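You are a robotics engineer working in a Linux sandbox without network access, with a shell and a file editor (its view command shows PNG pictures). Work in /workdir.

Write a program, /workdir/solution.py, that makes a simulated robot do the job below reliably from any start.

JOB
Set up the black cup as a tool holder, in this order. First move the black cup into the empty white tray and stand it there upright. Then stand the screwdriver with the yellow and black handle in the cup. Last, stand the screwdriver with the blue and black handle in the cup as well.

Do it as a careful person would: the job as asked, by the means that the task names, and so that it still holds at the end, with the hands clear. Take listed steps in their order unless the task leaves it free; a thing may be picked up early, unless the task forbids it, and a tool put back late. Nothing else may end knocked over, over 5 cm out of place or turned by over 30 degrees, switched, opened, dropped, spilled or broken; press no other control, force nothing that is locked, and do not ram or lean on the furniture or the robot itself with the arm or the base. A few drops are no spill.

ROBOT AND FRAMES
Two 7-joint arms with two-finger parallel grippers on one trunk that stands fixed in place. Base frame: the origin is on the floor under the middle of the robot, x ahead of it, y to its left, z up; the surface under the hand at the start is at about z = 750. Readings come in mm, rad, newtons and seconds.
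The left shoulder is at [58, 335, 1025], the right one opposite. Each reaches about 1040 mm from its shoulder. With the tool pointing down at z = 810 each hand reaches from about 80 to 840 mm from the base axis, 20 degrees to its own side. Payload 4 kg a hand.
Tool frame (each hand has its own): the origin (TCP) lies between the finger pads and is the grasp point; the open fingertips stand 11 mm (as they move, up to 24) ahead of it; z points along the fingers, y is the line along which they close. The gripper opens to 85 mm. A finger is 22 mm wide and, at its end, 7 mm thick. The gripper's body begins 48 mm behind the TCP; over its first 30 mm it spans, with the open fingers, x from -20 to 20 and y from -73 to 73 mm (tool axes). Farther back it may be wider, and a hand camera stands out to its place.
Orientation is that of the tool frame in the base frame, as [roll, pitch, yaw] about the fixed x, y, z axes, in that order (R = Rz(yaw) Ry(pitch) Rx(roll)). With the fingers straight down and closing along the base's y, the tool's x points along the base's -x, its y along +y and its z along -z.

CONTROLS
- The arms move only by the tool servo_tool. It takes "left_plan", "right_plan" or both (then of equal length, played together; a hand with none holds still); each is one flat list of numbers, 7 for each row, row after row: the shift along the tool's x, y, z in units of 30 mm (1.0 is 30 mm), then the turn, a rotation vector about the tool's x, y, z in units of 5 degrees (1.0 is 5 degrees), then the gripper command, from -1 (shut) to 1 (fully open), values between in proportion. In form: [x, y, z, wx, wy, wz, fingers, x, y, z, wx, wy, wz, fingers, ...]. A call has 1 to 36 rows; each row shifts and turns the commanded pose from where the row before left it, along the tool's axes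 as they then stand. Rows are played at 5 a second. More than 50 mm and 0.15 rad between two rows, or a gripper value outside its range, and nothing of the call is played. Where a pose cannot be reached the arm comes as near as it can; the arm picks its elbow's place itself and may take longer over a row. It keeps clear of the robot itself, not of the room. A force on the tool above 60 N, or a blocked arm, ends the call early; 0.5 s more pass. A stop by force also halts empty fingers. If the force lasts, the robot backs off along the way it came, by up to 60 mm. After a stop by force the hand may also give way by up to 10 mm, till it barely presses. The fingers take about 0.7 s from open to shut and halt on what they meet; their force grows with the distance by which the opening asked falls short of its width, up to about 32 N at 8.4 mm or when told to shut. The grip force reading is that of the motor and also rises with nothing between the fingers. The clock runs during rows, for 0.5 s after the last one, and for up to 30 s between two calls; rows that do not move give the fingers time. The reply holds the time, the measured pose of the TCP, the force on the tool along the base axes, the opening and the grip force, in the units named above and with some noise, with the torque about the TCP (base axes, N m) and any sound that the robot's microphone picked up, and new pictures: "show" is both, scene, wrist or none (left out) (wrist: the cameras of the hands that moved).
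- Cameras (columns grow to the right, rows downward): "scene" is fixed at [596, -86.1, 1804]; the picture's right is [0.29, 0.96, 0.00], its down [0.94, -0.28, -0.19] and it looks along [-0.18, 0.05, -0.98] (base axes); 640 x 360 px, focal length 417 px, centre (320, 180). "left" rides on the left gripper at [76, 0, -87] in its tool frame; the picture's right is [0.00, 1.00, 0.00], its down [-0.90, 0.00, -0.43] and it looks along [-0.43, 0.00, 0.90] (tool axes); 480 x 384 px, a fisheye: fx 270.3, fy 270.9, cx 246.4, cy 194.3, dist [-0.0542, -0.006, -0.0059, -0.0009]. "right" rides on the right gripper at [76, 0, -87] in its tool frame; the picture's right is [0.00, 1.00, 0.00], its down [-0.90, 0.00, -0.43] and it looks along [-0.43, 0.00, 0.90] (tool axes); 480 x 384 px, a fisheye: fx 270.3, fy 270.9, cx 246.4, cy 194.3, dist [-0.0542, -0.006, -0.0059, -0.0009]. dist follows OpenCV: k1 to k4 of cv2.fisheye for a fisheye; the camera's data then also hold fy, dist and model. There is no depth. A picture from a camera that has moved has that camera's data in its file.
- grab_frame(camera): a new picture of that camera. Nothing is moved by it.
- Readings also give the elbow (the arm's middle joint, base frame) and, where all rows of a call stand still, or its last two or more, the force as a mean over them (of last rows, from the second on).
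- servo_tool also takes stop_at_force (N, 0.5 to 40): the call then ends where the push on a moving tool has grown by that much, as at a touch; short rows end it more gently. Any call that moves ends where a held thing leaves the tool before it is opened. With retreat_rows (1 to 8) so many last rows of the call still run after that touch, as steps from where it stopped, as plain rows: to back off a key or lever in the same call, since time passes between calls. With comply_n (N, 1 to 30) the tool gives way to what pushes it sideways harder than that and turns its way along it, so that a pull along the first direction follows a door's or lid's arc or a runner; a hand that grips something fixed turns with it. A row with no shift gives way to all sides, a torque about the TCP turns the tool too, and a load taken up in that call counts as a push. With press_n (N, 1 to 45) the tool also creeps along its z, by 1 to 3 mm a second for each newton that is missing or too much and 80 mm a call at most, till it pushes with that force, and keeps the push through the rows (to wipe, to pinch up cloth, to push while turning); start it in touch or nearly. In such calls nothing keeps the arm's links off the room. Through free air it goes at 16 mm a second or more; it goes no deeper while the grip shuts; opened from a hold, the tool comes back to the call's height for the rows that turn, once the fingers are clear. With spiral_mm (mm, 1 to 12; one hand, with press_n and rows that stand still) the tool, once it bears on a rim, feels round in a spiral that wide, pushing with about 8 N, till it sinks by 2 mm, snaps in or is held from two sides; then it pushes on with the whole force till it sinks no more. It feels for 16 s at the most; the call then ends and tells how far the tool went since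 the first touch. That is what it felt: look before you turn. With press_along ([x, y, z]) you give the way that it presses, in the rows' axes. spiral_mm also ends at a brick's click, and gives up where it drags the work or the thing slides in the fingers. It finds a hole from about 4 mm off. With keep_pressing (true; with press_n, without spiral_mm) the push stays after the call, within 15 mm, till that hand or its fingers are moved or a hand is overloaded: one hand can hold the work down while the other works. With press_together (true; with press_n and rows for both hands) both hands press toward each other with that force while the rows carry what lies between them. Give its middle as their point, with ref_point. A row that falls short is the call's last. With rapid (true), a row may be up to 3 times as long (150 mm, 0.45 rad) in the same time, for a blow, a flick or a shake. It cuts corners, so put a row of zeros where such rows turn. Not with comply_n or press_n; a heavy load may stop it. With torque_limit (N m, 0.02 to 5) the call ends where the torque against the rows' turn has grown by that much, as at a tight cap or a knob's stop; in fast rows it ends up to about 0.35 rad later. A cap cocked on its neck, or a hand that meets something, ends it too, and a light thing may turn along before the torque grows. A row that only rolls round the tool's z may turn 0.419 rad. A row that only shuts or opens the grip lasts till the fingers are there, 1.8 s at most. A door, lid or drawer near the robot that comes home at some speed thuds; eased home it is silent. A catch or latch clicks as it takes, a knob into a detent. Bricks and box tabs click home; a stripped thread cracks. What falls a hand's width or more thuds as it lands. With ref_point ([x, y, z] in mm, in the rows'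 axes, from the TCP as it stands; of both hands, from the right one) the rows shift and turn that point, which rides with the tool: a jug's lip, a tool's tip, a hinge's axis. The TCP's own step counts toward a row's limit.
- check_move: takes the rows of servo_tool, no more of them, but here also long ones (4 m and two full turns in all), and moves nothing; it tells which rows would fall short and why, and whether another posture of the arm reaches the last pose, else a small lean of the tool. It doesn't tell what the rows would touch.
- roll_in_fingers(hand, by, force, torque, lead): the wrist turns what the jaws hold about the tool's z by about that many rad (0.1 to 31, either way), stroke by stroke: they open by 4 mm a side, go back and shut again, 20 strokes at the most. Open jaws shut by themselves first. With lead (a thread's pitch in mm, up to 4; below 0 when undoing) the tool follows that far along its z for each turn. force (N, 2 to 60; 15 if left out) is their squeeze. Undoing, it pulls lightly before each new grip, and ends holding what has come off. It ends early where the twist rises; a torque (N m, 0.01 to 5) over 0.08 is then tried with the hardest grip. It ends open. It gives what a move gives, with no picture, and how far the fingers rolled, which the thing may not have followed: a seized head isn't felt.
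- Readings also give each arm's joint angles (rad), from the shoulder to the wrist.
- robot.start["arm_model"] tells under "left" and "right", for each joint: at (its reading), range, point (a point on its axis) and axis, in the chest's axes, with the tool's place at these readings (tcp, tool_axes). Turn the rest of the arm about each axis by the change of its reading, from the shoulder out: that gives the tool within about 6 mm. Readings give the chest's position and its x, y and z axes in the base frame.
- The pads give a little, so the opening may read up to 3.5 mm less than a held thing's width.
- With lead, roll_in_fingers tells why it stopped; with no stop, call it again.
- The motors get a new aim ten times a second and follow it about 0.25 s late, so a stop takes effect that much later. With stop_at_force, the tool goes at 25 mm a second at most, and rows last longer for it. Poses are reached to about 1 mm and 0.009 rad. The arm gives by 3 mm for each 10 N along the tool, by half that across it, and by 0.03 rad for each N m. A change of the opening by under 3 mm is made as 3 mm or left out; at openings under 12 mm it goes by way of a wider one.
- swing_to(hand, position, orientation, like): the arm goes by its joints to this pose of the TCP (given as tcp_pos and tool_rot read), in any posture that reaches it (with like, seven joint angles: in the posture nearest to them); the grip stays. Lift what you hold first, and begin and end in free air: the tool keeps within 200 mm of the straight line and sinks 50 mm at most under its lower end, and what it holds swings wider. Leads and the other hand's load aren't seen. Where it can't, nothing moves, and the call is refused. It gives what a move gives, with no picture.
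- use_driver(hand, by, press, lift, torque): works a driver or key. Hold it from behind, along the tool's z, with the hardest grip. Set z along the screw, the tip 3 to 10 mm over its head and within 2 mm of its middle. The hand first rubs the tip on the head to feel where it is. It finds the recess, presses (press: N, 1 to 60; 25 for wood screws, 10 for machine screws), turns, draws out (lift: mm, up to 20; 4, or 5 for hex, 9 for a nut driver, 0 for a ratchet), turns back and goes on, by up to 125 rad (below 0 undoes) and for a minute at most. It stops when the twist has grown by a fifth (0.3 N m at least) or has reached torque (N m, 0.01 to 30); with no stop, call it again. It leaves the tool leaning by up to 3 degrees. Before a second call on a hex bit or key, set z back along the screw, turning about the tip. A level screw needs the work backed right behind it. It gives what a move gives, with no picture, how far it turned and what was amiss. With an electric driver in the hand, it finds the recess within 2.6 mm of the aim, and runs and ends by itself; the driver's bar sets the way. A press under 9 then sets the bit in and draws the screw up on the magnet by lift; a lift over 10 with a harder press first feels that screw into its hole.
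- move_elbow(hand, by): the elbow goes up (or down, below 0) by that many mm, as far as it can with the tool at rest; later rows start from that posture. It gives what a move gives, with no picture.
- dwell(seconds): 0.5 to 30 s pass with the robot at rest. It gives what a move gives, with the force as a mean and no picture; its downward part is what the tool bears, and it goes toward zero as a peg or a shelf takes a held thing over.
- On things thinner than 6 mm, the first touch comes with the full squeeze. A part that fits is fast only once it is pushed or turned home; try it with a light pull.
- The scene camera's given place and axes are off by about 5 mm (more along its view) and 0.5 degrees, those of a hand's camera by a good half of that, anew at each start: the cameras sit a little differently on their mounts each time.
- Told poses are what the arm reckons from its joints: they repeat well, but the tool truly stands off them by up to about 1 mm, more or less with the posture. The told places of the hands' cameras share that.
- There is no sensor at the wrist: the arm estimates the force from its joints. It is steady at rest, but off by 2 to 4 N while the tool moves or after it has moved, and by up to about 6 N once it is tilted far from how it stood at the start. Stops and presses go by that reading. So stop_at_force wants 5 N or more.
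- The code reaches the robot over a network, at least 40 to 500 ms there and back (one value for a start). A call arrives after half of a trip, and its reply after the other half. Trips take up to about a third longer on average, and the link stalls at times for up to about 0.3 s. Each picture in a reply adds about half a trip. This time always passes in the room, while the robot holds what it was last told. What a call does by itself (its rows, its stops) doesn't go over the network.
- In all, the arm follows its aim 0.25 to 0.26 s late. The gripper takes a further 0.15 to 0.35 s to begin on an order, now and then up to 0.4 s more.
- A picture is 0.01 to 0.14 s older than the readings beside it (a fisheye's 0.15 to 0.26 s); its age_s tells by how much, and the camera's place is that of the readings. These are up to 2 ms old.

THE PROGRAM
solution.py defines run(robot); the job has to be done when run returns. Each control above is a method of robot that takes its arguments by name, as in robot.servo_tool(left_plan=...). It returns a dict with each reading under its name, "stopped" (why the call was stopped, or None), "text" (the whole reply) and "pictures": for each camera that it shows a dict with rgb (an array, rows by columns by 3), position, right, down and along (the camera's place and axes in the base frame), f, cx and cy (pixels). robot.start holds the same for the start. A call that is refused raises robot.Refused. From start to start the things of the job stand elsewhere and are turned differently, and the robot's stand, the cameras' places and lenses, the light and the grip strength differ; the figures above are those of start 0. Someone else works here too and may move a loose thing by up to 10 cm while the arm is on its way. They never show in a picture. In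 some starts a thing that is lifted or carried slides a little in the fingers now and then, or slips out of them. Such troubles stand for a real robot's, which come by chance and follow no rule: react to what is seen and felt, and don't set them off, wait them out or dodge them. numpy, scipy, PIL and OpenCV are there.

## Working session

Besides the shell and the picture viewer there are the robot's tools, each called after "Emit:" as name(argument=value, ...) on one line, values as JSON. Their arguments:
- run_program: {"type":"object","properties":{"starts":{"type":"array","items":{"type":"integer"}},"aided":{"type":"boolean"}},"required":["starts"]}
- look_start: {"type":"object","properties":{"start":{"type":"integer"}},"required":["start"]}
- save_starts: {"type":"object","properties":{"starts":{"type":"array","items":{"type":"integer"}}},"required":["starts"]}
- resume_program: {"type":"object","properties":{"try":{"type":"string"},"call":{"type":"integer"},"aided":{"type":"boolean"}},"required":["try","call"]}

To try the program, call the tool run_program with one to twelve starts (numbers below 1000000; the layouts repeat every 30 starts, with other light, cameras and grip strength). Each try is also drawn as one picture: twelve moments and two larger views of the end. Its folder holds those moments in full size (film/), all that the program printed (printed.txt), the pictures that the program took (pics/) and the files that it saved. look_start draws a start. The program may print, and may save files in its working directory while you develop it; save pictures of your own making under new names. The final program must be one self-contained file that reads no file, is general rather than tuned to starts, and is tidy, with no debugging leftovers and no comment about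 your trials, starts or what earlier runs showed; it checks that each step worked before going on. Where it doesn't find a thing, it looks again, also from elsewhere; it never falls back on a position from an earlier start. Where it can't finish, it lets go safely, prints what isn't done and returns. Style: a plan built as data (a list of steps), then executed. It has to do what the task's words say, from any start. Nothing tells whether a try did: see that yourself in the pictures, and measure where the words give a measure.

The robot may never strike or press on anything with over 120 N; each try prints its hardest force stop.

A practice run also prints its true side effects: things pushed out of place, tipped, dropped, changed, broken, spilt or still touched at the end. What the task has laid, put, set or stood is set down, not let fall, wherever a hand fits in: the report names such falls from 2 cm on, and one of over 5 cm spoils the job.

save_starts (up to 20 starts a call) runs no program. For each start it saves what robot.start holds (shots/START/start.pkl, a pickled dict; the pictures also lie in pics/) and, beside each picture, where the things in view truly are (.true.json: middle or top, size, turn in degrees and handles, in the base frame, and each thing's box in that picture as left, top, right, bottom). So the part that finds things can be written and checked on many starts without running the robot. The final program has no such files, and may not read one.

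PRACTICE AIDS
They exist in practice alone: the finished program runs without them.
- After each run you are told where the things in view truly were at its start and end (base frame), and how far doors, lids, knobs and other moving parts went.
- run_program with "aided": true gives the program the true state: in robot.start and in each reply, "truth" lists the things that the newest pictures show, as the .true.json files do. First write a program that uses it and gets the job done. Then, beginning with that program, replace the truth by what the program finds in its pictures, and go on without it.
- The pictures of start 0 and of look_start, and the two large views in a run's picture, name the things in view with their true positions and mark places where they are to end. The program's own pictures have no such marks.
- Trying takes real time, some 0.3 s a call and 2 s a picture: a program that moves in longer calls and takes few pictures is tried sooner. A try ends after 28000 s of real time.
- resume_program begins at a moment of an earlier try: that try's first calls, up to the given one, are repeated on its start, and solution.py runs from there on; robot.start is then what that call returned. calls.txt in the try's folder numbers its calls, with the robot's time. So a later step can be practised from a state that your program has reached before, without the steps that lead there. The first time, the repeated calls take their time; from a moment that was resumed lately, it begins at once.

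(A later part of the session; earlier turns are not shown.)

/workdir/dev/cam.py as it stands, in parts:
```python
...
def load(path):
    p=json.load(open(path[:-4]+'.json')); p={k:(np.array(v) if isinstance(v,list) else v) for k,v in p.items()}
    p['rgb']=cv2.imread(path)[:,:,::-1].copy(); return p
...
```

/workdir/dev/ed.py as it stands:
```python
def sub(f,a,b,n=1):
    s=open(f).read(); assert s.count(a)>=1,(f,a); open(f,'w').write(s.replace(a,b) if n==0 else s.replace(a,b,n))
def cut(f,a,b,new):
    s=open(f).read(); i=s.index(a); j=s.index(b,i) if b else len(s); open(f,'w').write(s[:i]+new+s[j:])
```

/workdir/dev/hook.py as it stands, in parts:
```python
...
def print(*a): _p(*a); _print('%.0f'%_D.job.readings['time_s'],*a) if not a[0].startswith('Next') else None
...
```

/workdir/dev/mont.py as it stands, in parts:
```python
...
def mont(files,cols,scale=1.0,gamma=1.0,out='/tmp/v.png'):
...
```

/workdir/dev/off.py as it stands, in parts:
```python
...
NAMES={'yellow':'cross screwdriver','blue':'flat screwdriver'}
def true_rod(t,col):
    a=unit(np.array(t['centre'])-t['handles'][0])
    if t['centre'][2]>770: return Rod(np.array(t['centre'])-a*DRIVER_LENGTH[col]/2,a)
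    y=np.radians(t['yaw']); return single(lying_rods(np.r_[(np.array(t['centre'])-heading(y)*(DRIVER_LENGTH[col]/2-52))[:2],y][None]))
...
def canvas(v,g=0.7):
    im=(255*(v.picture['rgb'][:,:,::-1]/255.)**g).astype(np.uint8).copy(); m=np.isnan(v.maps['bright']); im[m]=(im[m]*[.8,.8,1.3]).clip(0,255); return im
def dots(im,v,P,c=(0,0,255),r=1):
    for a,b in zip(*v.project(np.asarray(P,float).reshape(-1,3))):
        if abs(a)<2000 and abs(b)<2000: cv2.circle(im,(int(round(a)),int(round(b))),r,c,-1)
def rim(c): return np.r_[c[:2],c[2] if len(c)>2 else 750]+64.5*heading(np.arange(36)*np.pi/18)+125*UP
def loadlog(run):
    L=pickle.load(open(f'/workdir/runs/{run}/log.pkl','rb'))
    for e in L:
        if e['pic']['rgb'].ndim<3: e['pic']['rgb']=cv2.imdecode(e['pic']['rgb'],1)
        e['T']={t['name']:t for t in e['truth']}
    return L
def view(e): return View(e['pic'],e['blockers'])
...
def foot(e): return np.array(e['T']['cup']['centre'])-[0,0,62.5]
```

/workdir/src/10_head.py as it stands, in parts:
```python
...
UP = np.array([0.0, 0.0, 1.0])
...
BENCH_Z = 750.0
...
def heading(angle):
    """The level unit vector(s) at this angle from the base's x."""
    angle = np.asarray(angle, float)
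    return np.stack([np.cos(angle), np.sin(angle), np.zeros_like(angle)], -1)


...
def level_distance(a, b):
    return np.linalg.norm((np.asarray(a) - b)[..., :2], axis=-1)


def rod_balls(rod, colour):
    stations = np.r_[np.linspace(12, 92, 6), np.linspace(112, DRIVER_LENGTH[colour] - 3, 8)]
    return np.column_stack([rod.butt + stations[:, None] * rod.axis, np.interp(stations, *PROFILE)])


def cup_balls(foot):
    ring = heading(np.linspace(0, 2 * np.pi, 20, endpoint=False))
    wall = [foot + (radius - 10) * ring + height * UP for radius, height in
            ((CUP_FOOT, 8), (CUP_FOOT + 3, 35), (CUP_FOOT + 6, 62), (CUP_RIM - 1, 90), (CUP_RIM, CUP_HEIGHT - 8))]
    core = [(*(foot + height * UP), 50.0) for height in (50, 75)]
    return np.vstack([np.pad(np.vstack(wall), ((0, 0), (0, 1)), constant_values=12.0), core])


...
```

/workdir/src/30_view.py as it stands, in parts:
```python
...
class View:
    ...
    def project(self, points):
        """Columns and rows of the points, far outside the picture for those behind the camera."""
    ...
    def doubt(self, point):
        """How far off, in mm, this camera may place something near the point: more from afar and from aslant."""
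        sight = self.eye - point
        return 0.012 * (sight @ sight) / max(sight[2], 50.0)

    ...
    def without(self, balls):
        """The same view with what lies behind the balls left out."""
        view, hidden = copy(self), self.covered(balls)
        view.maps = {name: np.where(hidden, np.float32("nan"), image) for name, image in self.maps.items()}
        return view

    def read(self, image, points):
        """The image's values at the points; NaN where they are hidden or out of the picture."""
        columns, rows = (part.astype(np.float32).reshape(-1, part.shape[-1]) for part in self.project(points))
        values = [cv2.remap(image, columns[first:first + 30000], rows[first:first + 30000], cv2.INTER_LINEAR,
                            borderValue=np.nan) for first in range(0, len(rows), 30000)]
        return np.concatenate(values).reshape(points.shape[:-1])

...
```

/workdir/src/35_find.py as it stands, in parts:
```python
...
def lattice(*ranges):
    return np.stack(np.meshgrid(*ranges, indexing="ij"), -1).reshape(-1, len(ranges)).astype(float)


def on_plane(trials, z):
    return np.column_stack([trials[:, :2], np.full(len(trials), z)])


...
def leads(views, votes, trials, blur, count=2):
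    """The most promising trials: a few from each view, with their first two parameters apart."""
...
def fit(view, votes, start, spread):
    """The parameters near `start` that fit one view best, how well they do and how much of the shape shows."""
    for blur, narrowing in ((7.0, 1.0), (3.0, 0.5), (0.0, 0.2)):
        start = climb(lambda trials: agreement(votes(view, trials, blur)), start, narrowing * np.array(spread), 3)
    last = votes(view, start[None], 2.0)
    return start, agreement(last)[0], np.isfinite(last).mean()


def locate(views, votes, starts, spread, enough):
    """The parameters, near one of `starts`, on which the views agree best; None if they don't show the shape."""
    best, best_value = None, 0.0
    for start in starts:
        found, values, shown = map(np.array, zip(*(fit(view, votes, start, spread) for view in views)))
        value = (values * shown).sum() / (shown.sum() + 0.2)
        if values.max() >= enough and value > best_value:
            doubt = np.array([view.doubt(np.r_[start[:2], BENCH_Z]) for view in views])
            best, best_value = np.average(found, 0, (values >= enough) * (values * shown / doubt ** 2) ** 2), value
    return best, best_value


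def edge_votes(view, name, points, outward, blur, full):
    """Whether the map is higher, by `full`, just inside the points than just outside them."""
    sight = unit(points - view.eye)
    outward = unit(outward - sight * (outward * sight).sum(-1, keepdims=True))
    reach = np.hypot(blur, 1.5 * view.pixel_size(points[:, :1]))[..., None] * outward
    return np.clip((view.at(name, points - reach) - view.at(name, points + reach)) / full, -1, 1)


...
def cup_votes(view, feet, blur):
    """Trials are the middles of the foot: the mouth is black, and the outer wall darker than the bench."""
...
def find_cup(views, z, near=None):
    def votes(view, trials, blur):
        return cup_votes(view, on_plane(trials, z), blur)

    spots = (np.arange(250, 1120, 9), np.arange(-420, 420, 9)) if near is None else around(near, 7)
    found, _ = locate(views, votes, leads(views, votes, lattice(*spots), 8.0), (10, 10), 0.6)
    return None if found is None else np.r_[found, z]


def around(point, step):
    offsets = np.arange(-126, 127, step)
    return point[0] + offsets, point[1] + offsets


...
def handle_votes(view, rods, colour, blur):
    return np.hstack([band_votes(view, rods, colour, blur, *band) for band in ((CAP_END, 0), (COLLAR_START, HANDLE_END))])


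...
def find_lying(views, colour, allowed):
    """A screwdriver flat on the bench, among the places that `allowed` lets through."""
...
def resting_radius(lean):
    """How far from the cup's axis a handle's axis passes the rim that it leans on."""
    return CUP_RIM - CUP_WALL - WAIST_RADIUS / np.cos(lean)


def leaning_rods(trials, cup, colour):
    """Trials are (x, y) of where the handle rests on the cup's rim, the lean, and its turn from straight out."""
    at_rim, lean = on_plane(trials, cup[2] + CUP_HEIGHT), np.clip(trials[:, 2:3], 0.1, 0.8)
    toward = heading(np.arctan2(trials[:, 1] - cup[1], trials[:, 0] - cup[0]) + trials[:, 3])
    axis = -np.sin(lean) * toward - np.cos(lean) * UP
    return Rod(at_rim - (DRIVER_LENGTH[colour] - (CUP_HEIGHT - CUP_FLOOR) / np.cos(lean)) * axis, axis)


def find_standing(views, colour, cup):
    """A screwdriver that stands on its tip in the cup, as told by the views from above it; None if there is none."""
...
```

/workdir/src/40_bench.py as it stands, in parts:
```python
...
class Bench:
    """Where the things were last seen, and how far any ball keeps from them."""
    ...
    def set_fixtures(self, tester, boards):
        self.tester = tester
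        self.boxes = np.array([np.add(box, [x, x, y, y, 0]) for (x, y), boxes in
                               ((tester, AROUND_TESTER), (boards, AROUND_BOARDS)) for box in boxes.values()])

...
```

View /tmp/v.png

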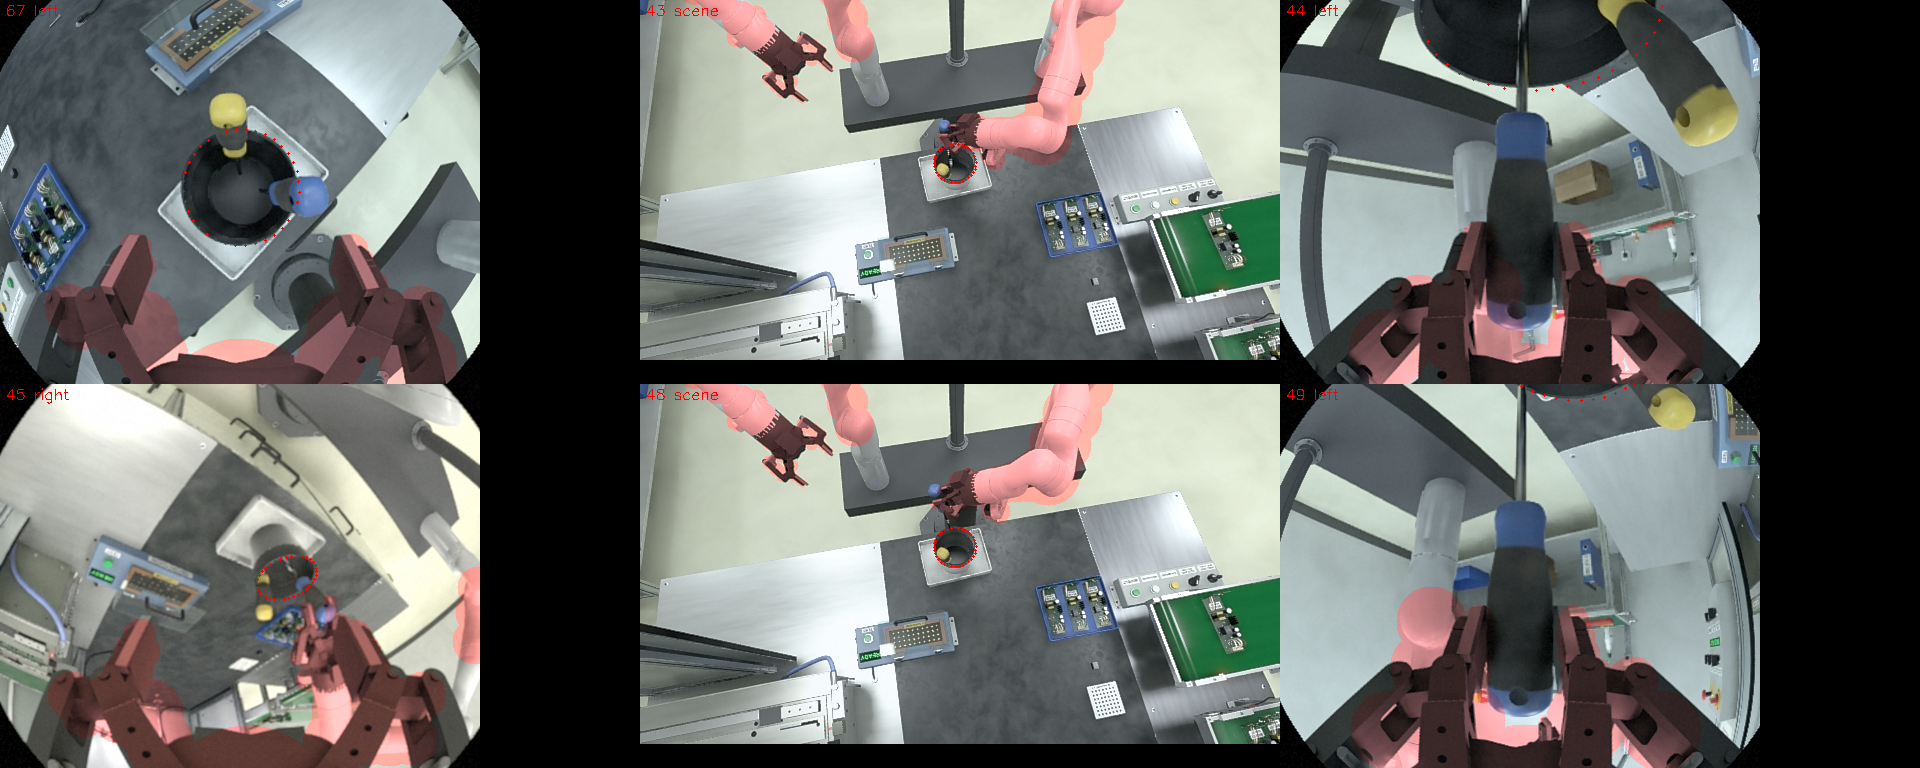

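```bash
cd /workdir; cat > /tmp/a2.py <<'E'
exec(open('/workdir/dev/off.py').read())
L=loadlog('012_start19')
for ids in ((43,44,45),(48,49,50),(64,65,66,67)):
    vs=[view(L[i]) for i in ids]; c=foot(L[ids[-1]]); c[2]=754
    def votes(view,trials,blur): return cup_votes(view,on_plane(trials,754),blur)
    st=leads(vs,votes,lattice(*around(c,7)),8.0)
    print(ids,'true',c,'doubts',[round(v.doubt(c),1) for v in vs])
    for s in [c[:2]]+st:
        print('  start',s-c[:2],[ (f[0]-c[:2],round(f[1],2),round(f[2],2)) for f in (fit(v,votes,s,(10,10)) for v in vs)])
v=view(L[67]); cup=np.array([439.2,-100.4,754])
for cup in (cup,foot(L[67]),np.array([438.7,-101.6,754])):
    colour='blue'
    def votes(view, trials, blur):
        off_rim = np.abs(level_distance(trials[:, :2], cup[:2]) - resting_radius(trials[:, 2]))
        return handle_votes(view, leaning_rods(trials, cup, colour), colour, blur) - (off_rim[:, None] / 30) ** 2
    angle, lean, skew = lattice(np.radians(np.arange(0, 360, 5)), np.radians([12, 20, 28, 38]), np.arange(-4, 5) / 4).T
    trials = np.column_stack([(cup + resting_radius(lean)[:, None] * heading(angle))[:, :2], lean, skew])
    for s in leads([v],votes,trials,4.0):
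        f=fit(v,votes,s,(3,3,.08,.2)); print(np.round(s,2),np.round(f[0],2).tolist(),f[1:],votes(v,f[0][None],2.0))
print(true_rod(L[67]['T']['flat screwdriver'],'blue'))
E
python3 /tmp/a2.py
```

```text
(43, 44, 45) true [436. -99. 754.] doubts [np.float64(15.3), np.float64(3.3), np.float64(10.4)]
  start [0. 0.] [(array([-25.2,  -1. ]), np.float64(0.57), np.float64(0.72)), (array([5.2, 5.6]), np.float64(0.45), np.float64(0.46)), (array([1.9, 0.4]), np.float64(0.56), np.float64(1.0))]
  start [-21.   0.] [(array([-28.5,  16.6]), np.float64(0.65), np.float64(0.65)), (array([5.2, 5.7]), np.float64(0.45), np.float64(0.46)), (array([ 1.8, -0.1]), np.float64(0.56), np.float64(1.0))]
  start [-70.  14.] [(array([-51.7,  14.4]), np.float64(0.45), np.float64(0.61)), (array([-61.7,  40.3]), np.float64(0.12), np.float64(0.48)), (array([-54.4, -26.6]), np.float64(0.23), np.float64(1.0))]
  start [-42. -35.] [(array([-2.1, -2.7]), np.float64(0.63), np.float64(0.78)), (array([-38.2, -25.8]), np.float64(0.21), np.float64(0.7)), (array([ -5.9, -31. ]), np.float64(0.4), np.float64(1.0))]
  start [0. 0.] [(array([-25.2,  -1. ]), np.float64(0.57), np.float64(0.72)), (array([5.2, 5.6]), np.float64(0.45), np.float64(0.46)), (array([1.9, 0.4]), np.float64(0.56), np.float64(1.0))]
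  start [-14. -28.] [(array([-2.3, -2.5]), np.float64(0.63), np.float64(0.78)), (array([5.3, 5.7]), np.float64(0.46), np.float64(0.46)), (array([ -5.8, -31.1]), np.float64(0.4), np.float64(1.0))]
(48, 49, 50) true [436. -99. 754.] doubts [np.float64(15.3), np.float64(4.3), np.float64(10.4)]
  start [0. 0.] [(array([-0.4, -3.3]), np.float64(0.6), np.float64(1.0)), (array([-4.5,  0.7]), np.float64(0.35), np.float64(0.17)), (array([ 2. , -0.5]), np.float64(0.54), np.float64(1.0))]
  start [-21.   0.] [(array([-0.4, -2.7]), np.float64(0.58), np.float64(1.0)), (array([-0.7,  0.4]), np.float64(0.3), np.float64(0.15)), (array([ -4.5, -18.9]), np.float64(0.51), np.float64(1.0))]
  start [-126.   42.] [(array([-130.4,   39. ]), np.float64(0.64), np.float64(0.5)), (array([-105.4,   28.5]), np.float64(0.26), np.float64(0.35)), (array([-112.2,   77.4]), np.float64(0.11), np.float64(1.0))]
  start [-14. -63.] [(array([-32. , -12.2]), np.float64(0.36), np.float64(0.93)), (array([-14.8, -59.1]), np.float64(0.66), np.float64(0.48)), (array([ -4.7, -18.9]), np.float64(0.51), np.float64(1.0))]
  start [-112.  -14.] [(array([-96.5,   5.7]), np.float64(0.34), np.float64(0.74)), (array([-107.7,   -9.7]), np.float64(0.44), np.float64(0.5)), (array([-90.6,  26.1]), np.float64(0.13), np.float64(1.0))]
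  start [0. 0.] [(array([-0.4, -3.3]), np.float64(0.6), np.float64(1.0)), (array([-4.5,  0.7]), np.float64(0.35), np.float64(0.17)), (array([ 2. , -0.5]), np.float64(0.54), np.float64(1.0))]
  start [28. 70.] [(array([42.3, 33.4]), np.float64(0.12), np.float64(1.0)), (array([28., 70.]), np.float64(0.0), np.float64(0.0)), (array([12.5, 49.3]), np.float64(0.24), np.float64(1.0))]
(64, 65, 66, 67) true [ 432. -102.  754.] doubts [np.float64(15.4), np.float64(15.3), np.float64(10.3), np.float64(5.1)]
  start [0. 0.] [(array([-25.1,  -3.7]), np.float64(0.53), np.float64(1.0)), (array([-6.1, -7.2]), np.float64(0.83), np.float64(1.0)), (array([ -3.1, -18.4]), np.float64(0.5), np.float64(1.0)), (array([5.6, 1.8]), np.float64(0.94), np.float64(1.0))]
  start [-126.   42.] [(array([-132.3,   39.3]), np.float64(0.58), np.float64(1.0)), (array([-147.9,   45. ]), np.float64(0.07), np.float64(1.0)), (array([-108.2,   80.4]), np.float64(0.1), np.float64(1.0)), (array([-105.6,   18.9]), np.float64(0.44), np.float64(0.78))]
  start [-21.  -7.] [(array([-24.7,  -3.8]), np.float64(0.53), np.float64(1.0)), (array([-6.2, -7.4]), np.float64(0.83), np.float64(1.0)), (array([ -3.1, -18.6]), np.float64(0.5), np.float64(1.0)), (array([5.8, 1.6]), np.float64(0.93), np.float64(1.0))]
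  start [ 0. -7.] [(array([-0.2, -2.8]), np.float64(0.58), np.float64(1.0)), (array([-6.1, -7.2]), np.float64(0.84), np.float64(1.0)), (array([ -3.1, -18.7]), np.float64(0.5), np.float64(1.0)), (array([5.9, 1.8]), np.float64(0.94), np.float64(1.0))]
  start [  7. -84.] [(array([  5.9, -87.8]), np.float64(0.13), np.float64(1.0)), (array([  8.8, -83.8]), np.float64(0.47), np.float64(0.87)), (array([ 24.9, -72.9]), np.float64(0.09), np.float64(1.0)), (array([ -9.8, -89. ]), np.float64(0.32), np.float64(1.0))]
  start [28. 70.] [(array([28.5, 30. ]), np.float64(0.15), np.float64(1.0)), (array([20.4, 53.1]), np.float64(0.17), np.float64(1.0)), (array([26.8, 71.4]), np.float64(0.23), np.float64(1.0)), (array([19.9, 86.5]), np.float64(0.17), np.float64(0.87))]
  start [-98.  21.] [(array([-93.4,  13.6]), np.float64(0.41), np.float64(1.0)), (array([-100.4,   29.6]), np.float64(0.15), np.float64(1.0)), (array([-80.4,  47.1]), np.float64(0.07), np.float64(1.0)), (array([-105.4,   18.8]), np.float64(0.44), np.float64(0.78))]
[ 394.1 -112.5    0.5    0.8] [391.76, -113.48, 0.49, 0.81] (np.float64(0.47354131132076005), np.float64(1.0)) [[ 1.   1.   1.   1.   1.   1.   1.   1.   0.9 -0.4 -0.  -0.   0.1  0.1 -0.1  0.   0.  -0. ]]
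[ 392.5 -129.7    0.2    0. ] [396.05, -130.87, 0.22, -0.33] (np.float64(0.9803260918989535), np.float64(1.0)) [[1.  1.  1.  1.  1.  1.  1.  1.  1.  1.  1.  1.  1.  0.7 1.  1.  1.  1. ]]
[ 399.2 -129.2    0.2    0.2] [395.65, -129.96, 0.24, -0.1] (np.float64(0.9662584394230682), np.float64(1.0)) [[1.  1.  1.  1.  1.  1.  1.  1.  1.  1.  1.  1.  1.  1.  1.  0.9 0.7 1. ]]
Rod(butt=array([ 379.9, -135.5,  969. ]), axis=array([ 0.1,  0. , -1. ]))
```

```bash
cd /workdir; cat > /tmp/a3.py <<'E'
exec(open('/workdir/dev/off.py').read())
L=loadlog('012_start19')
ims=[]
for i,off in ((64,(-0.2,-2.8)),(66,(2,0)),(48,(-0.4,-3.3)),(49,(-14.8,-59))):
    e=L[i]; v=view(e); c=foot(e); c[2]=754; c[:2]+=off
    print(i,e['cam'],v.grey,cup_votes(v,c[None],2.0).round(1))
    im=canvas(v,1.0); a,b=[int(x[0]) for x in v.project(c[None]+60*UP)]
    if i==49: dots(im,v,rim(c)); ims.append(im); continue
    ims.append(cv2.resize(im[max(b-60,0):b+60,a-75:a+75],None,fx=3.2,fy=3.2,interpolation=cv2.INTER_CUBIC))
mont(ims,4,1.0)
E
python3 /tmp/a3.py
```

```text
64 scene 4.3235607 [[-0.5 -0.2  0.2  0.  -0.   1.   1.   1.   1.   1.   1.   0.   0.   0.   1.   1.   0.3  0.3  0.2  0.   0.2  0.8  1.   1.   1.   1.   1.   1.   1.   1.   1.   1.   0.8  0.3 -0.  -0.3  1.   1.   0.3
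   0.4  0.3  0.3  0.5  0.8  1.   1. ]]
66 right 4.2387366 [[ 0.  -0.   0.   0.   0.   0.  -0.   0.   1.   1.   1.   1.   1.   1.   1.  -0.4 -0.1 -0.   1.   1.   0.9  1.  -0.  -0.  -0.   1.   1.   0.3 -0.2 -0.1 -0.2  0.1  0.  -0.   0.   0.1  1.   1.   0.6
   1.   1.   1.   1.   1.  -0.1  0.3]]
48 scene 4.2216177 [[ 0.1 -0.9  0.7  1.   1.   1.   1.   1.   1.   1.   0.8  0.   0.   0.   0.8  0.9  0.   0.3  0.   0.   0.   0.4  1.   1.   1.   1.   1.   1.   1.   0.7  0.8  0.6  0.9  0.9  0.1 -0.   1.   1.   0.3
   0.3  0.3  0.4  0.2  0.8  1.   1. ]]
49 left 4.7557693 [[ 1.   1.   1.   1.   0.4 -0.   1.   1.   1.  -0.   nan  nan  nan  nan  nan  nan  nan  nan  nan  nan  nan  nan  nan  nan  0.9  1.   1.   0.8 -1.   1.   1.   1.   0.3 -0.   1.   1.   nan  nan  nan
   nan  nan  nan  nan  nan  nan  nan]]
```

View /tmp/v.png

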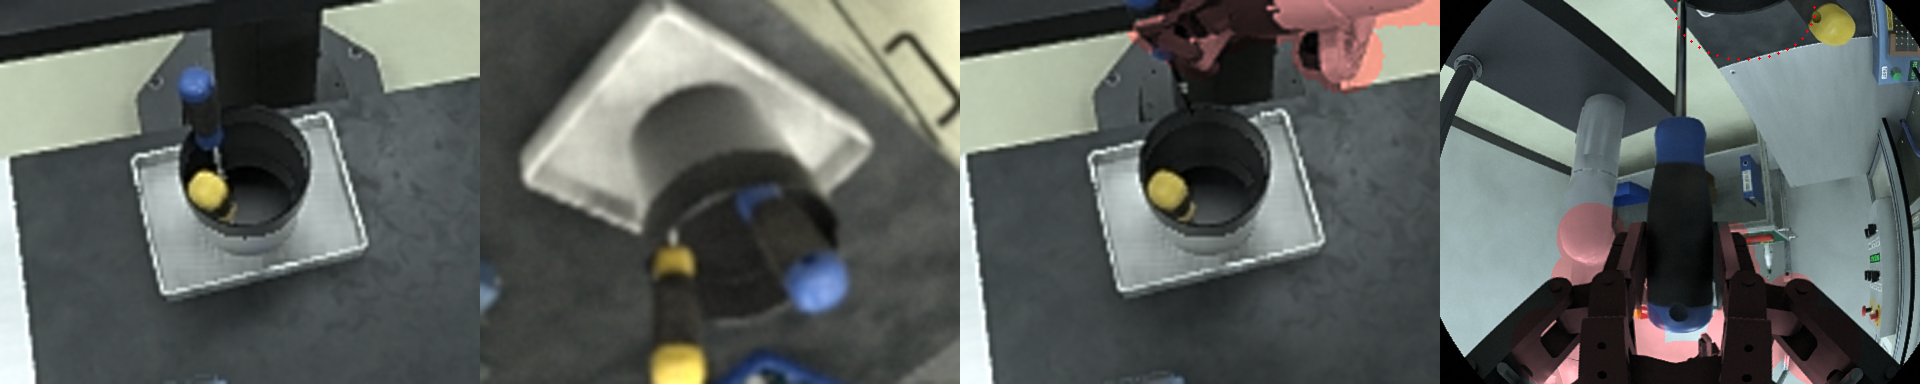

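```bash
cd /workdir; cat > /tmp/a4.py <<'E'
exec(open('/workdir/dev/off.py').read())
from collections import Counter
for r in sorted(glob.glob('/workdir/runs/01[012]_*')):
    L=pickle.load(open(r+'/log.pkl','rb'))
    print(r.split('/')[-1],len(L),dict(Counter(e['tag'] for e in L)))
E
python3 /tmp/a4.py | cut -c1-220 | tail -12; du -sh runs
```

```text
011_start13 44 {'survey': 12, 'look_down': 4, 'pick_cup': 2, 'see_tray': 6, 'see_screwdriver': 4, 'see_held': 4, 'cup_stayed': 12}
011_start14 50 {'survey': 15, 'look_down': 5, 'pick_cup': 2, 'see_tray': 6, 'see_screwdriver': 6, 'see_held': 4, 'cup_stayed': 12}
011_start16 63 {'survey': 30, 'look_down': 10, 'pick_cup': 2, 'see_tray': 6, 'see_screwdriver': 6, 'see_held': 3, 'cup_stayed': 6}
011_start17 58 {'survey': 15, 'look_down': 5, 'pick_cup': 2, 'see_tray': 6, 'see_screwdriver': 6, 'see_held': 6, 'cup_stayed': 18}
011_start18 82 {'survey': 24, 'look_down': 8, 'pick_cup': 6, 'see_tray': 6, 'see_screwdriver': 8, 'see_held': 9, 'cup_stayed': 21}
012_start10 44 {'survey': 12, 'look_down': 4, 'pick_cup': 2, 'see_tray': 6, 'screwdriver_stayed': 4, 'see_held': 4, 'cup_stayed': 12}
012_start12 44 {'survey': 12, 'look_down': 4, 'pick_cup': 2, 'see_tray': 6, 'screwdriver_stayed': 4, 'see_held': 4, 'cup_stayed': 12}
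012_start16 44 {'survey': 12, 'look_down': 4, 'pick_cup': 2, 'see_tray': 6, 'screwdriver_stayed': 4, 'see_held': 4, 'cup_stayed': 12}
012_start19 72 {'survey': 18, 'look_down': 6, 'pick_cup': 2, 'see_tray': 6, 'screwdriver_stayed': 6, 'see_held': 10, 'cup_stayed': 24}
012_start20 44 {'survey': 12, 'look_down': 4, 'pick_cup': 2, 'see_tray': 6, 'screwdriver_stayed': 4, 'see_held': 4, 'cup_stayed': 12}
012_start21 57 {'survey': 18, 'look_down': 6, 'pick_cup': 2, 'see_tray': 6, 'screwdriver_stayed': 8, 'see_held': 5, 'cup_stayed': 12}
012_start29 63 {'survey': 21, 'look_down': 7, 'pick_cup': 2, 'see_tray': 6, 'screwdriver_stayed': 10, 'see_held': 5, 'cup_stayed': 12}
1016M	runs
```

```bash
cd /workdir; cp -r src /tmp/src_012; cat > /tmp/e.py <<'E'
exec(open('/workdir/dev/ed.py').read())
f='/workdir/src/35_find.py'
cut(f,'def locate(','def edge_votes','''def locate(views, votes, starts, spread, enough):
    """The parameters, near one of `starts`, on which the views agree best, and how well; None if none shows the shape."""
    best, best_value = None, 0.0
    for start in starts:
        found, values, shown = map(np.array, zip(*(fit(view, votes, start, spread) for view in views)))
        if values.max() >= enough:
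            doubt = np.array([view.doubt(np.r_[start[:2], BENCH_Z]) for view in views])
            mean = np.average(found, 0, (values >= enough) * (values * shown / doubt ** 2) ** 2)
            value = (values * shown)[level_distance(found, mean) < 12 + 1.5 * doubt].sum() / (shown.sum() + 0.2)
            if value > best_value:
                best, best_value = mean, value
    return best, best_value


''')
sub(f,'''    found, _ = locate(views, votes, leads(views, votes, lattice(*spots), 8.0), (10, 10), 0.6)
''','''    found, _ = locate(views, votes, leads(views, votes, lattice(*spots), 8.0), (10, 10), 0.6 if near is None else 0.5)
''')
sub(f,'''    angle, lean, skew = lattice(np.radians(np.arange(0, 360, 5)), np.radians([12, 20, 28, 38]), np.arange(-4, 5) / 4).T
    trials = np.column_stack([(cup + resting_radius(lean)[:, None] * heading(angle))[:, :2], lean, skew])
    found, _ = locate(views, votes, leads(views, votes, trials, 4.0), (3, 3, 0.08, 0.2), 0.65)
''','''    angle, off_rim, skew = lattice(np.radians(np.arange(0, 360, 5)), [-6, 0, 6], np.arange(-4, 5) / 4).T
    starts = []
    for lean in np.radians([12, 20, 28, 38]):
        at_rim = cup + (resting_radius(lean) + off_rim[:, None]) * heading(angle)
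        starts += leads(views, votes, np.column_stack([at_rim[:, :2], np.full_like(skew, lean), skew]), 4.0, 1)
    found, _ = locate(views, votes, starts, (3, 3, 0.08, 0.2), 0.65)
''')
E
python3 /tmp/e.py
cat > /tmp/ev.py <<'E'
exec(open('/workdir/dev/off.py').read())
_loc=locate
def locate(*a):
    global VAL
    r=_loc(*a); VAL=r[1]; return r
def trod(e,col):
    t=e['T'].get(NAMES[col]); return t and true_rod(t,col)
runs=sorted(r.split('/')[-1] for p in sys.argv[2:] for r in glob.glob('/workdir/runs/'+p))[int(sys.argv[1])::2]
out=[]
for run in runs:
    L=loadlog(run); i=0; n=int(run.split('start')[1])
    b=Bench(); b.set_fixtures(*pickle.load(open('/workdir/dev/F.pkl','rb'))[n%30])
    while i<len(L):
        t=L[i]['tag']; k=3 if t in('survey','cup_stayed','see_tray') else 1
        if t=='survey':
            while i+k<len(L) and L[i+k]['tag']=='look_down': k+=1
        g=L[i:i+k]; e=g[-1]; i+=k
        if t not in('survey','cup_stayed','pick_cup') or 'cup' not in e['T']: continue
        vs=[view(x) for x in g]; c=foot(e); c[2]=750 if c[2]<752 else 754
        r=find_cup(vs,c[2],None if t=='survey' else c+[4,-3,0]); out.append((run,i-1,t,'cup',None if r is None else level_distance(r,c),VAL))
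        if t=='survey' and r is not None:
            for col in NAMES:
                tr=trod(e,col); st=tr.axis[2]<-0.5
                x=find_standing(vs,col,r); out.append((run,i-1,'standing' if st else 'not standing',col,None if x is None else np.linalg.norm(x.butt-tr.butt),VAL))
                x=find_lying(vs,col,b.is_open); out.append((run,i-1,'not lying' if st else 'lying',col,None if x is None else np.linalg.norm(x.butt-tr.butt),VAL))
pickle.dump(out,open(f'/tmp/ev{sys.argv[1]}.pkl','wb'))
E
cat > /tmp/evs.py <<'E'
import pickle,numpy as np
O=sum((pickle.load(open(f'/tmp/ev{k}.pkl','rb')) for k in (0,1)),[])
for key in sorted({(o[2],o[3]=='cup') for o in O}):
    S=[o for o in O if (o[2],o[3]=='cup')==key]; E=np.array([o[4] for o in S if o[4] is not None]); V=np.array([o[5] for o in S])
    print(key,len(S),'none',len(S)-len(E),'err',np.percentile(E,[50,90,100]).round(1) if len(E) else '', 'val',np.percentile(V,[0,5,50,95,100]).round(2))
    for o in S:
        if (key[0].startswith('not') and o[4] is not None) or (not key[0].startswith('not') and (o[4] is None or o[4]>15)): print('    ',o)
E
export OMP_NUM_THREADS=1 OPENBLAS_NUM_THREADS=1; time (python3 /tmp/ev.py 0 '01[12]_*' & python3 /tmp/ev.py 1 '01[12]_*'; wait); python3 /tmp/evs.py
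```

```text
('cup_stayed', True) 68 none 0 err [ 6.9 19.8 33.2] val [0.49 0.53 0.69 0.79 0.82]
     ('011_start12', 22, 'cup_stayed', 'cup', np.float64(25.93573152410409), np.float64(0.7326004117731603))
     ('011_start12', 27, 'cup_stayed', 'cup', np.float64(23.534358814427776), np.float64(0.7050143585268381))
     ('011_start12', 32, 'cup_stayed', 'cup', np.float64(20.605003308569525), np.float64(0.7177126102465547))
     ('011_start12', 35, 'cup_stayed', 'cup', np.float64(18.03028415773316), np.float64(0.662558720540843))
     ('012_start29', 31, 'cup_stayed', 'cup', np.float64(18.555683883172982), np.float64(0.6568404855149961))
     ('011_start11', 22, 'cup_stayed', 'cup', np.float64(15.96640192677779), np.float64(0.6262215963453971))
     ('011_start11', 25, 'cup_stayed', 'cup', np.float64(22.04867035839723), np.float64(0.6267492576611763))
     ('011_start18', 61, 'cup_stayed', 'cup', np.float64(33.184333905407506), np.float64(0.6574329020117746))
     ('011_start18', 64, 'cup_stayed', 'cup', np.float64(33.008204851385585), np.float64(0.6867910933629315))
     ('011_start18', 69, 'cup_stayed', 'cup', np.float64(16.325458121965614), np.float64(0.6666959743164382))
     ('011_start18', 77, 'cup_stayed', 'cup', np.float64(16.329491614918872), np.float64(0.7059437621783653))
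     ('012_start19', 22, 'cup_stayed', 'cup', np.float64(18.284082624160742), np.float64(0.712507830759472))
     ('012_start19', 50, 'cup_stayed', 'cup', np.float64(15.991697938441417), np.float64(0.4899808358983513))
     ('012_start21', 28, 'cup_stayed', 'cup', np.float64(19.397207387211534), np.float64(0.7363303129137891))
     ('012_start21', 31, 'cup_stayed', 'cup', np.float64(29.44772159225384), np.float64(0.7539886192726033))
('lying', False) 109 none 0 err [4.2 5.9 8.8] val [0.66 0.7  0.81 0.92 0.95]
('not lying', False) 61 none 51 err [347.5 510.2 514.5] val [0.   0.   0.22 0.48 0.58]
     ('011_start14', 49, 'not lying', 'blue', np.float64(435.95578841571194), np.float64(0.35645154692371434))
     ('012_start16', 43, 'not lying', 'blue', np.float64(249.2853420852805), np.float64(0.57627781084112))
     ('012_start20', 43, 'not lying', 'blue', np.float64(252.45731304025654), np.float64(0.4779415206822086))
     ('012_start29', 62, 'not lying', 'blue', np.float64(329.5677228067137), np.float64(0.4654777544554664))
     ('011_start11', 57, 'not lying', 'blue', np.float64(354.80385333496287), np.float64(0.48903112553349887))
     ('011_start18', 81, 'not lying', 'blue', np.float64(275.74857683519014), np.float64(0.38702129824067744))
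     ('012_start12', 43, 'not lying', 'blue', np.float64(509.73782815915877), np.float64(0.5057676633199055))
     ('012_start19', 67, 'not lying', 'blue', np.float64(514.5413569976977), np.float64(0.4309816636900971))
     ('012_start19', 71, 'not lying', 'blue', np.float64(507.89115932056035), np.float64(0.4300324023386953))
     ('012_start21', 56, 'not lying', 'blue', np.float64(340.2257643895583), np.float64(0.35656348518703285))
('not standing', False) 109 none 109 err  val [0. 0. 0. 0. 0.]
('pick_cup', True) 34 none 0 err [ 4.4  7.5 12.5] val [0.59 0.71 0.81 0.81 0.81]
('standing', False) 61 none 0 err [ 3.3  6.2 11.9] val [0.69 0.7  0.75 0.83 0.83]
('survey', True) 85 none 0 err [4.3 6.5 9.7] val [0.68 0.7  0.78 0.86 0.87]
real	6m10.509s
user	9m48.855s
sys	1m51.622s
```

```bash
cd /workdir; cat > /tmp/a2.py <<'E'
exec(open('/workdir/dev/off.py').read())
ims=[]
for run,last in (('011_start18',61),('012_start21',31),('011_start12',22)):
    L=loadlog(run); ids=range(last-2,last+1)
    vs=[view(L[i]) for i in ids]; c=foot(L[ids[-1]]); c[2]=754
    def votes(view,trials,blur): return cup_votes(view,on_plane(trials,754),blur)
    r=find_cup(vs,754,c+[4,-3,0])
    print(ids,'true',c,'got',r-c,'doubts',[round(float(v.doubt(c)),1) for v in vs])
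    for s in [c[:2],r[:2]]:
        print('  start',s-c[:2],[ (f[0]-c[:2],round(float(f[1]),2),round(float(f[2]),2)) for f in (fit(v,votes,s,(10,10)) for v in vs)])
    for v in vs:
        im=canvas(v); dots(im,v,rim(c),(0,255,0)); dots(im,v,rim(r)); ims.append(im[:,80:560] if im.shape[1]>480 else im)
mont(ims,3,1.0)
E
python3 /tmp/a2.py
```

```text
range(59, 62) true [646.  68. 754.] got [-29.5 -15.1   0. ] doubts [14.8, 14.4, 5.4]
  start [0. 0.] [(array([ 1. , -7.8]), 0.86, 0.78), (array([-6.2, -0.5]), 0.78, 1.0), (array([  9.9, -27.6]), 0.25, 0.2)]
  start [-29.5 -15.1] [(array([-42.7,  -9.8]), 0.78, 0.57), (array([-6.2, -0.6]), 0.78, 1.0), (array([-36.8, -20.8]), 0.52, 0.39)]
range(29, 32) true [661.  45. 754.] got [-27.9   9.6   0. ] doubts [18.6, 4.1, 17.4]
  start [0. 0.] [(array([  1.1, -11.7]), 0.87, 0.67), (array([-30.3,  10.8]), 0.59, 0.3), (array([-4. , -1.2]), 0.87, 1.0)]
  start [-27.9   9.6] [(array([-3.1,  1.6]), 0.65, 0.59), (array([-30.3,  10.7]), 0.58, 0.3), (array([-4.1, -1.1]), 0.87, 1.0)]
range(20, 23) true [526. -96. 754.] got [-25.4  -5.1   0. ] doubts [14.7, 5.3, 11.6]
  start [0. 0.] [(array([-6.3,  2.5]), 0.8, 0.78), (array([-14.7, -31.2]), 0.29, 0.2), (array([ 1.8, -3.7]), 0.85, 1.0)]
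  start [-25.4  -5.1] [(array([-6.1,  1.1]), 0.82, 0.78), (array([-22.8,   7.9]), 0.02, 0.17), (array([ 1.8, -3.9]), 0.85, 1.0)]
```

View /tmp/v.png

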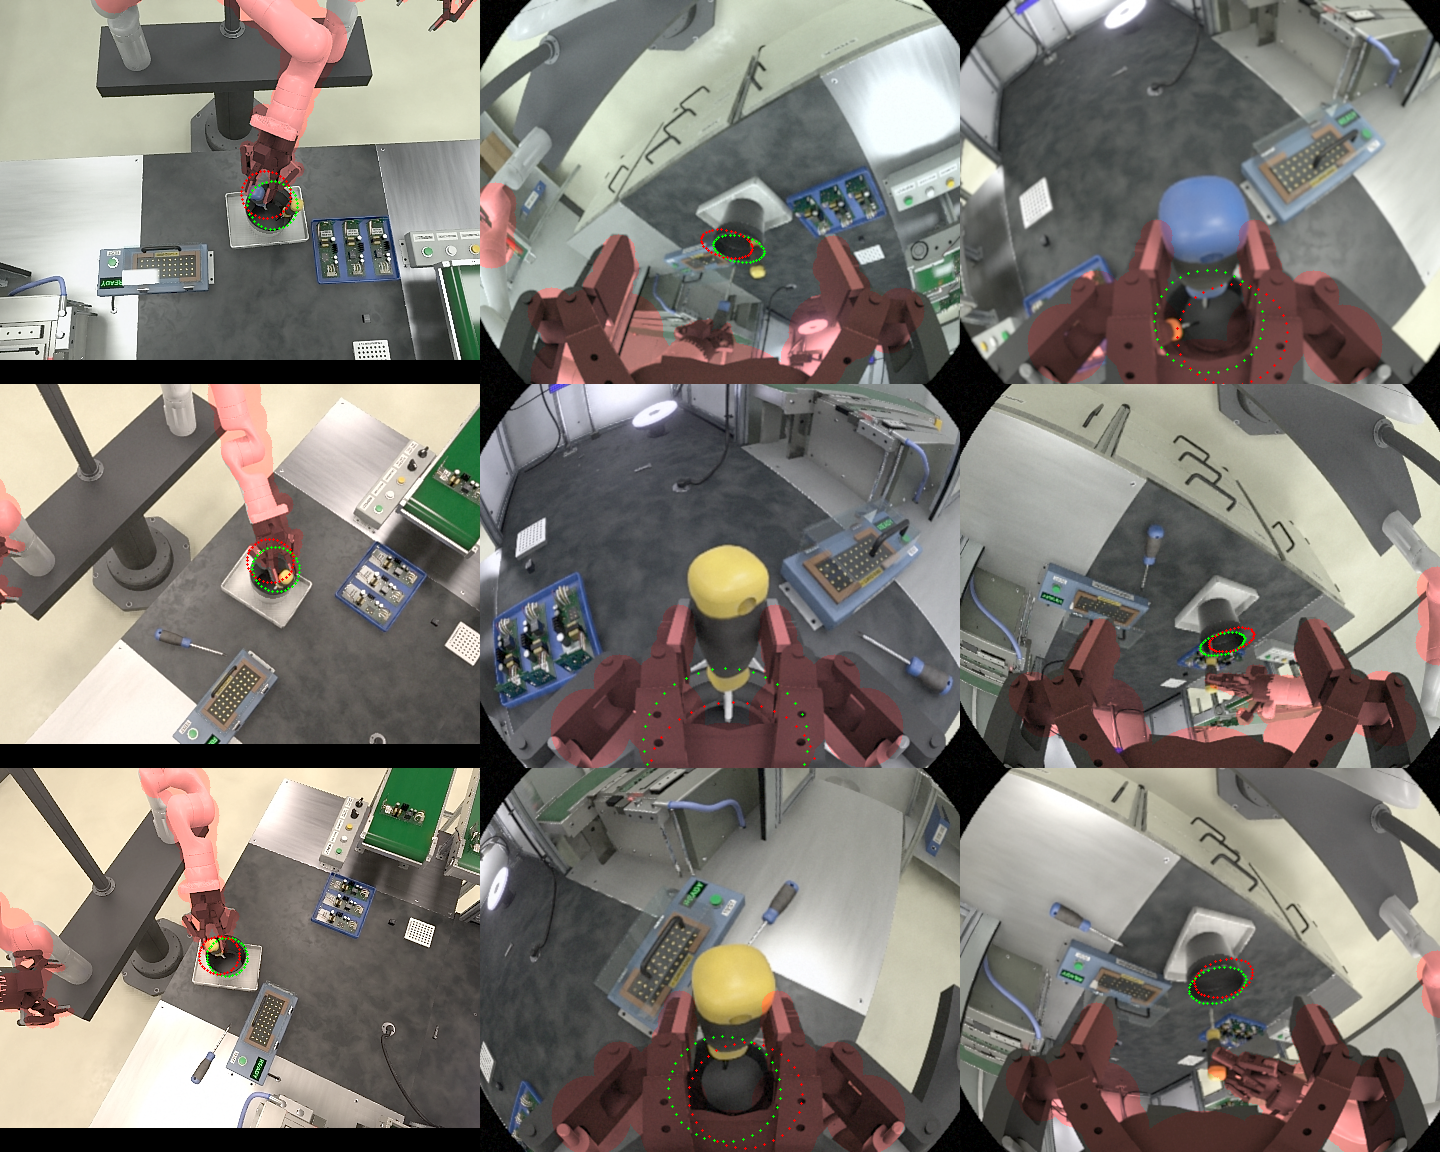

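```bash
cd /workdir; cat > /tmp/ev2.py <<'E'
exec(open('/workdir/dev/off.py').read())
_loc=locate
def locate(*a):
    global VAL
    r=_loc(*a); VAL=r[1]; return r
def trod(e,col):
    t=e['T'].get(NAMES[col]); return t and true_rod(t,col)
runs=sorted(r.split('/')[-1] for p in sys.argv[2:] for r in glob.glob('/workdir/runs/'+p))[int(sys.argv[1])::2]
out=[]
for run in runs:
    L=loadlog(run); i=0; n=int(run.split('start')[1])
    b=Bench(); b.set_fixtures(*pickle.load(open('/workdir/dev/F.pkl','rb'))[n%30])
    while i<len(L):
        t=L[i]['tag']; k=3 if t in('survey','cup_stayed','see_tray') else 1
        if t=='survey':
            while i+k<len(L) and L[i+k]['tag']=='look_down': k+=1
        g=L[i:i+k]; e=g[-1]; i+=k
        if t not in('survey','cup_stayed') or 'cup' not in e['T']: continue
        c=foot(e); c[2]=750 if c[2]<752 else 754
        if t=='cup_stayed':
            balls=np.vstack([rod_balls(trod(e,col),col) for col in NAMES])
            vs=[view(x).without(balls) for x in g if not e['load'].get(x['cam'])]
            r=find_cup(vs,c[2],c+[60,-53,0]); out.append((run,i-1,t,'cup',None if r is None else level_distance(r,c),VAL))
        else:
            balls=np.vstack([cup_balls(c)]+[rod_balls(trod(e,col),col) for col in NAMES if trod(e,col).axis[2]<-0.5])
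            vs=[view(x).without(balls) for x in g]
            for col in NAMES:
                tr=trod(e,col); st=tr.axis[2]<-0.5
                if st or (i%3==0):
                    x=find_lying(vs,col,b.is_open); out.append((run,i-1,'not lying' if st else 'lying',col,None if x is None else np.linalg.norm(x.butt-tr.butt),VAL))
pickle.dump(out,open(f'/tmp/ev{sys.argv[1]}.pkl','wb'))
E
export OMP_NUM_THREADS=1 OPENBLAS_NUM_THREADS=1; time (python3 /tmp/ev2.py 0 '01[12]_*' & python3 /tmp/ev2.py 1 '01[12]_*'; wait); python3 /tmp/evs.py
```

```text
('cup_stayed', True) 68 none 0 err [ 4.8  9.  16.4] val [0.52 0.62 0.72 0.81 0.83]
     ('011_start11', 50, 'cup_stayed', 'cup', np.float64(16.359932154963435), np.float64(0.6699263915900305))
     ('011_start11', 53, 'cup_stayed', 'cup', np.float64(15.585331876536523), np.float64(0.6973084151946631))
('lying', False) 22 none 0 err [4.5 5.8 8.4] val [0.66 0.78 0.84 0.91 0.95]
('not lying', False) 61 none 50 err [340.2 509.7 514.5] val [0.   0.   0.   0.47 0.52]
     ('011_start17', 57, 'not lying', 'blue', np.float64(287.31081754799243), np.float64(0.3732399652122678))
     ('012_start16', 43, 'not lying', 'blue', np.float64(249.32526148731623), np.float64(0.5162436638800298))
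     ('012_start20', 43, 'not lying', 'blue', np.float64(386.62184162908954), np.float64(0.3813777485693791))
     ('012_start29', 62, 'not lying', 'blue', np.float64(329.30179774833425), np.float64(0.4711203600363756))
     ('011_start11', 57, 'not lying', 'blue', np.float64(354.80385333496287), np.float64(0.503801848194955))
     ('011_start13', 43, 'not lying', 'blue', np.float64(286.45680394212775), np.float64(0.3692348867524659))
     ('011_start18', 81, 'not lying', 'blue', np.float64(228.1340609914823), np.float64(0.43175632035616673))
     ('012_start12', 43, 'not lying', 'blue', np.float64(509.73782815915877), np.float64(0.5057676633199055))
     ('012_start19', 67, 'not lying', 'blue', np.float64(514.5413569976977), np.float64(0.4309816636900971))
     ('012_start19', 71, 'not lying', 'blue', np.float64(507.89115932056035), np.float64(0.4300324023386953))
     ('012_start21', 56, 'not lying', 'blue', np.float64(340.2257643895583), np.float64(0.3538908461461028))
real	2m8.059s
user	3m15.256s
sys	0m52.387s
```

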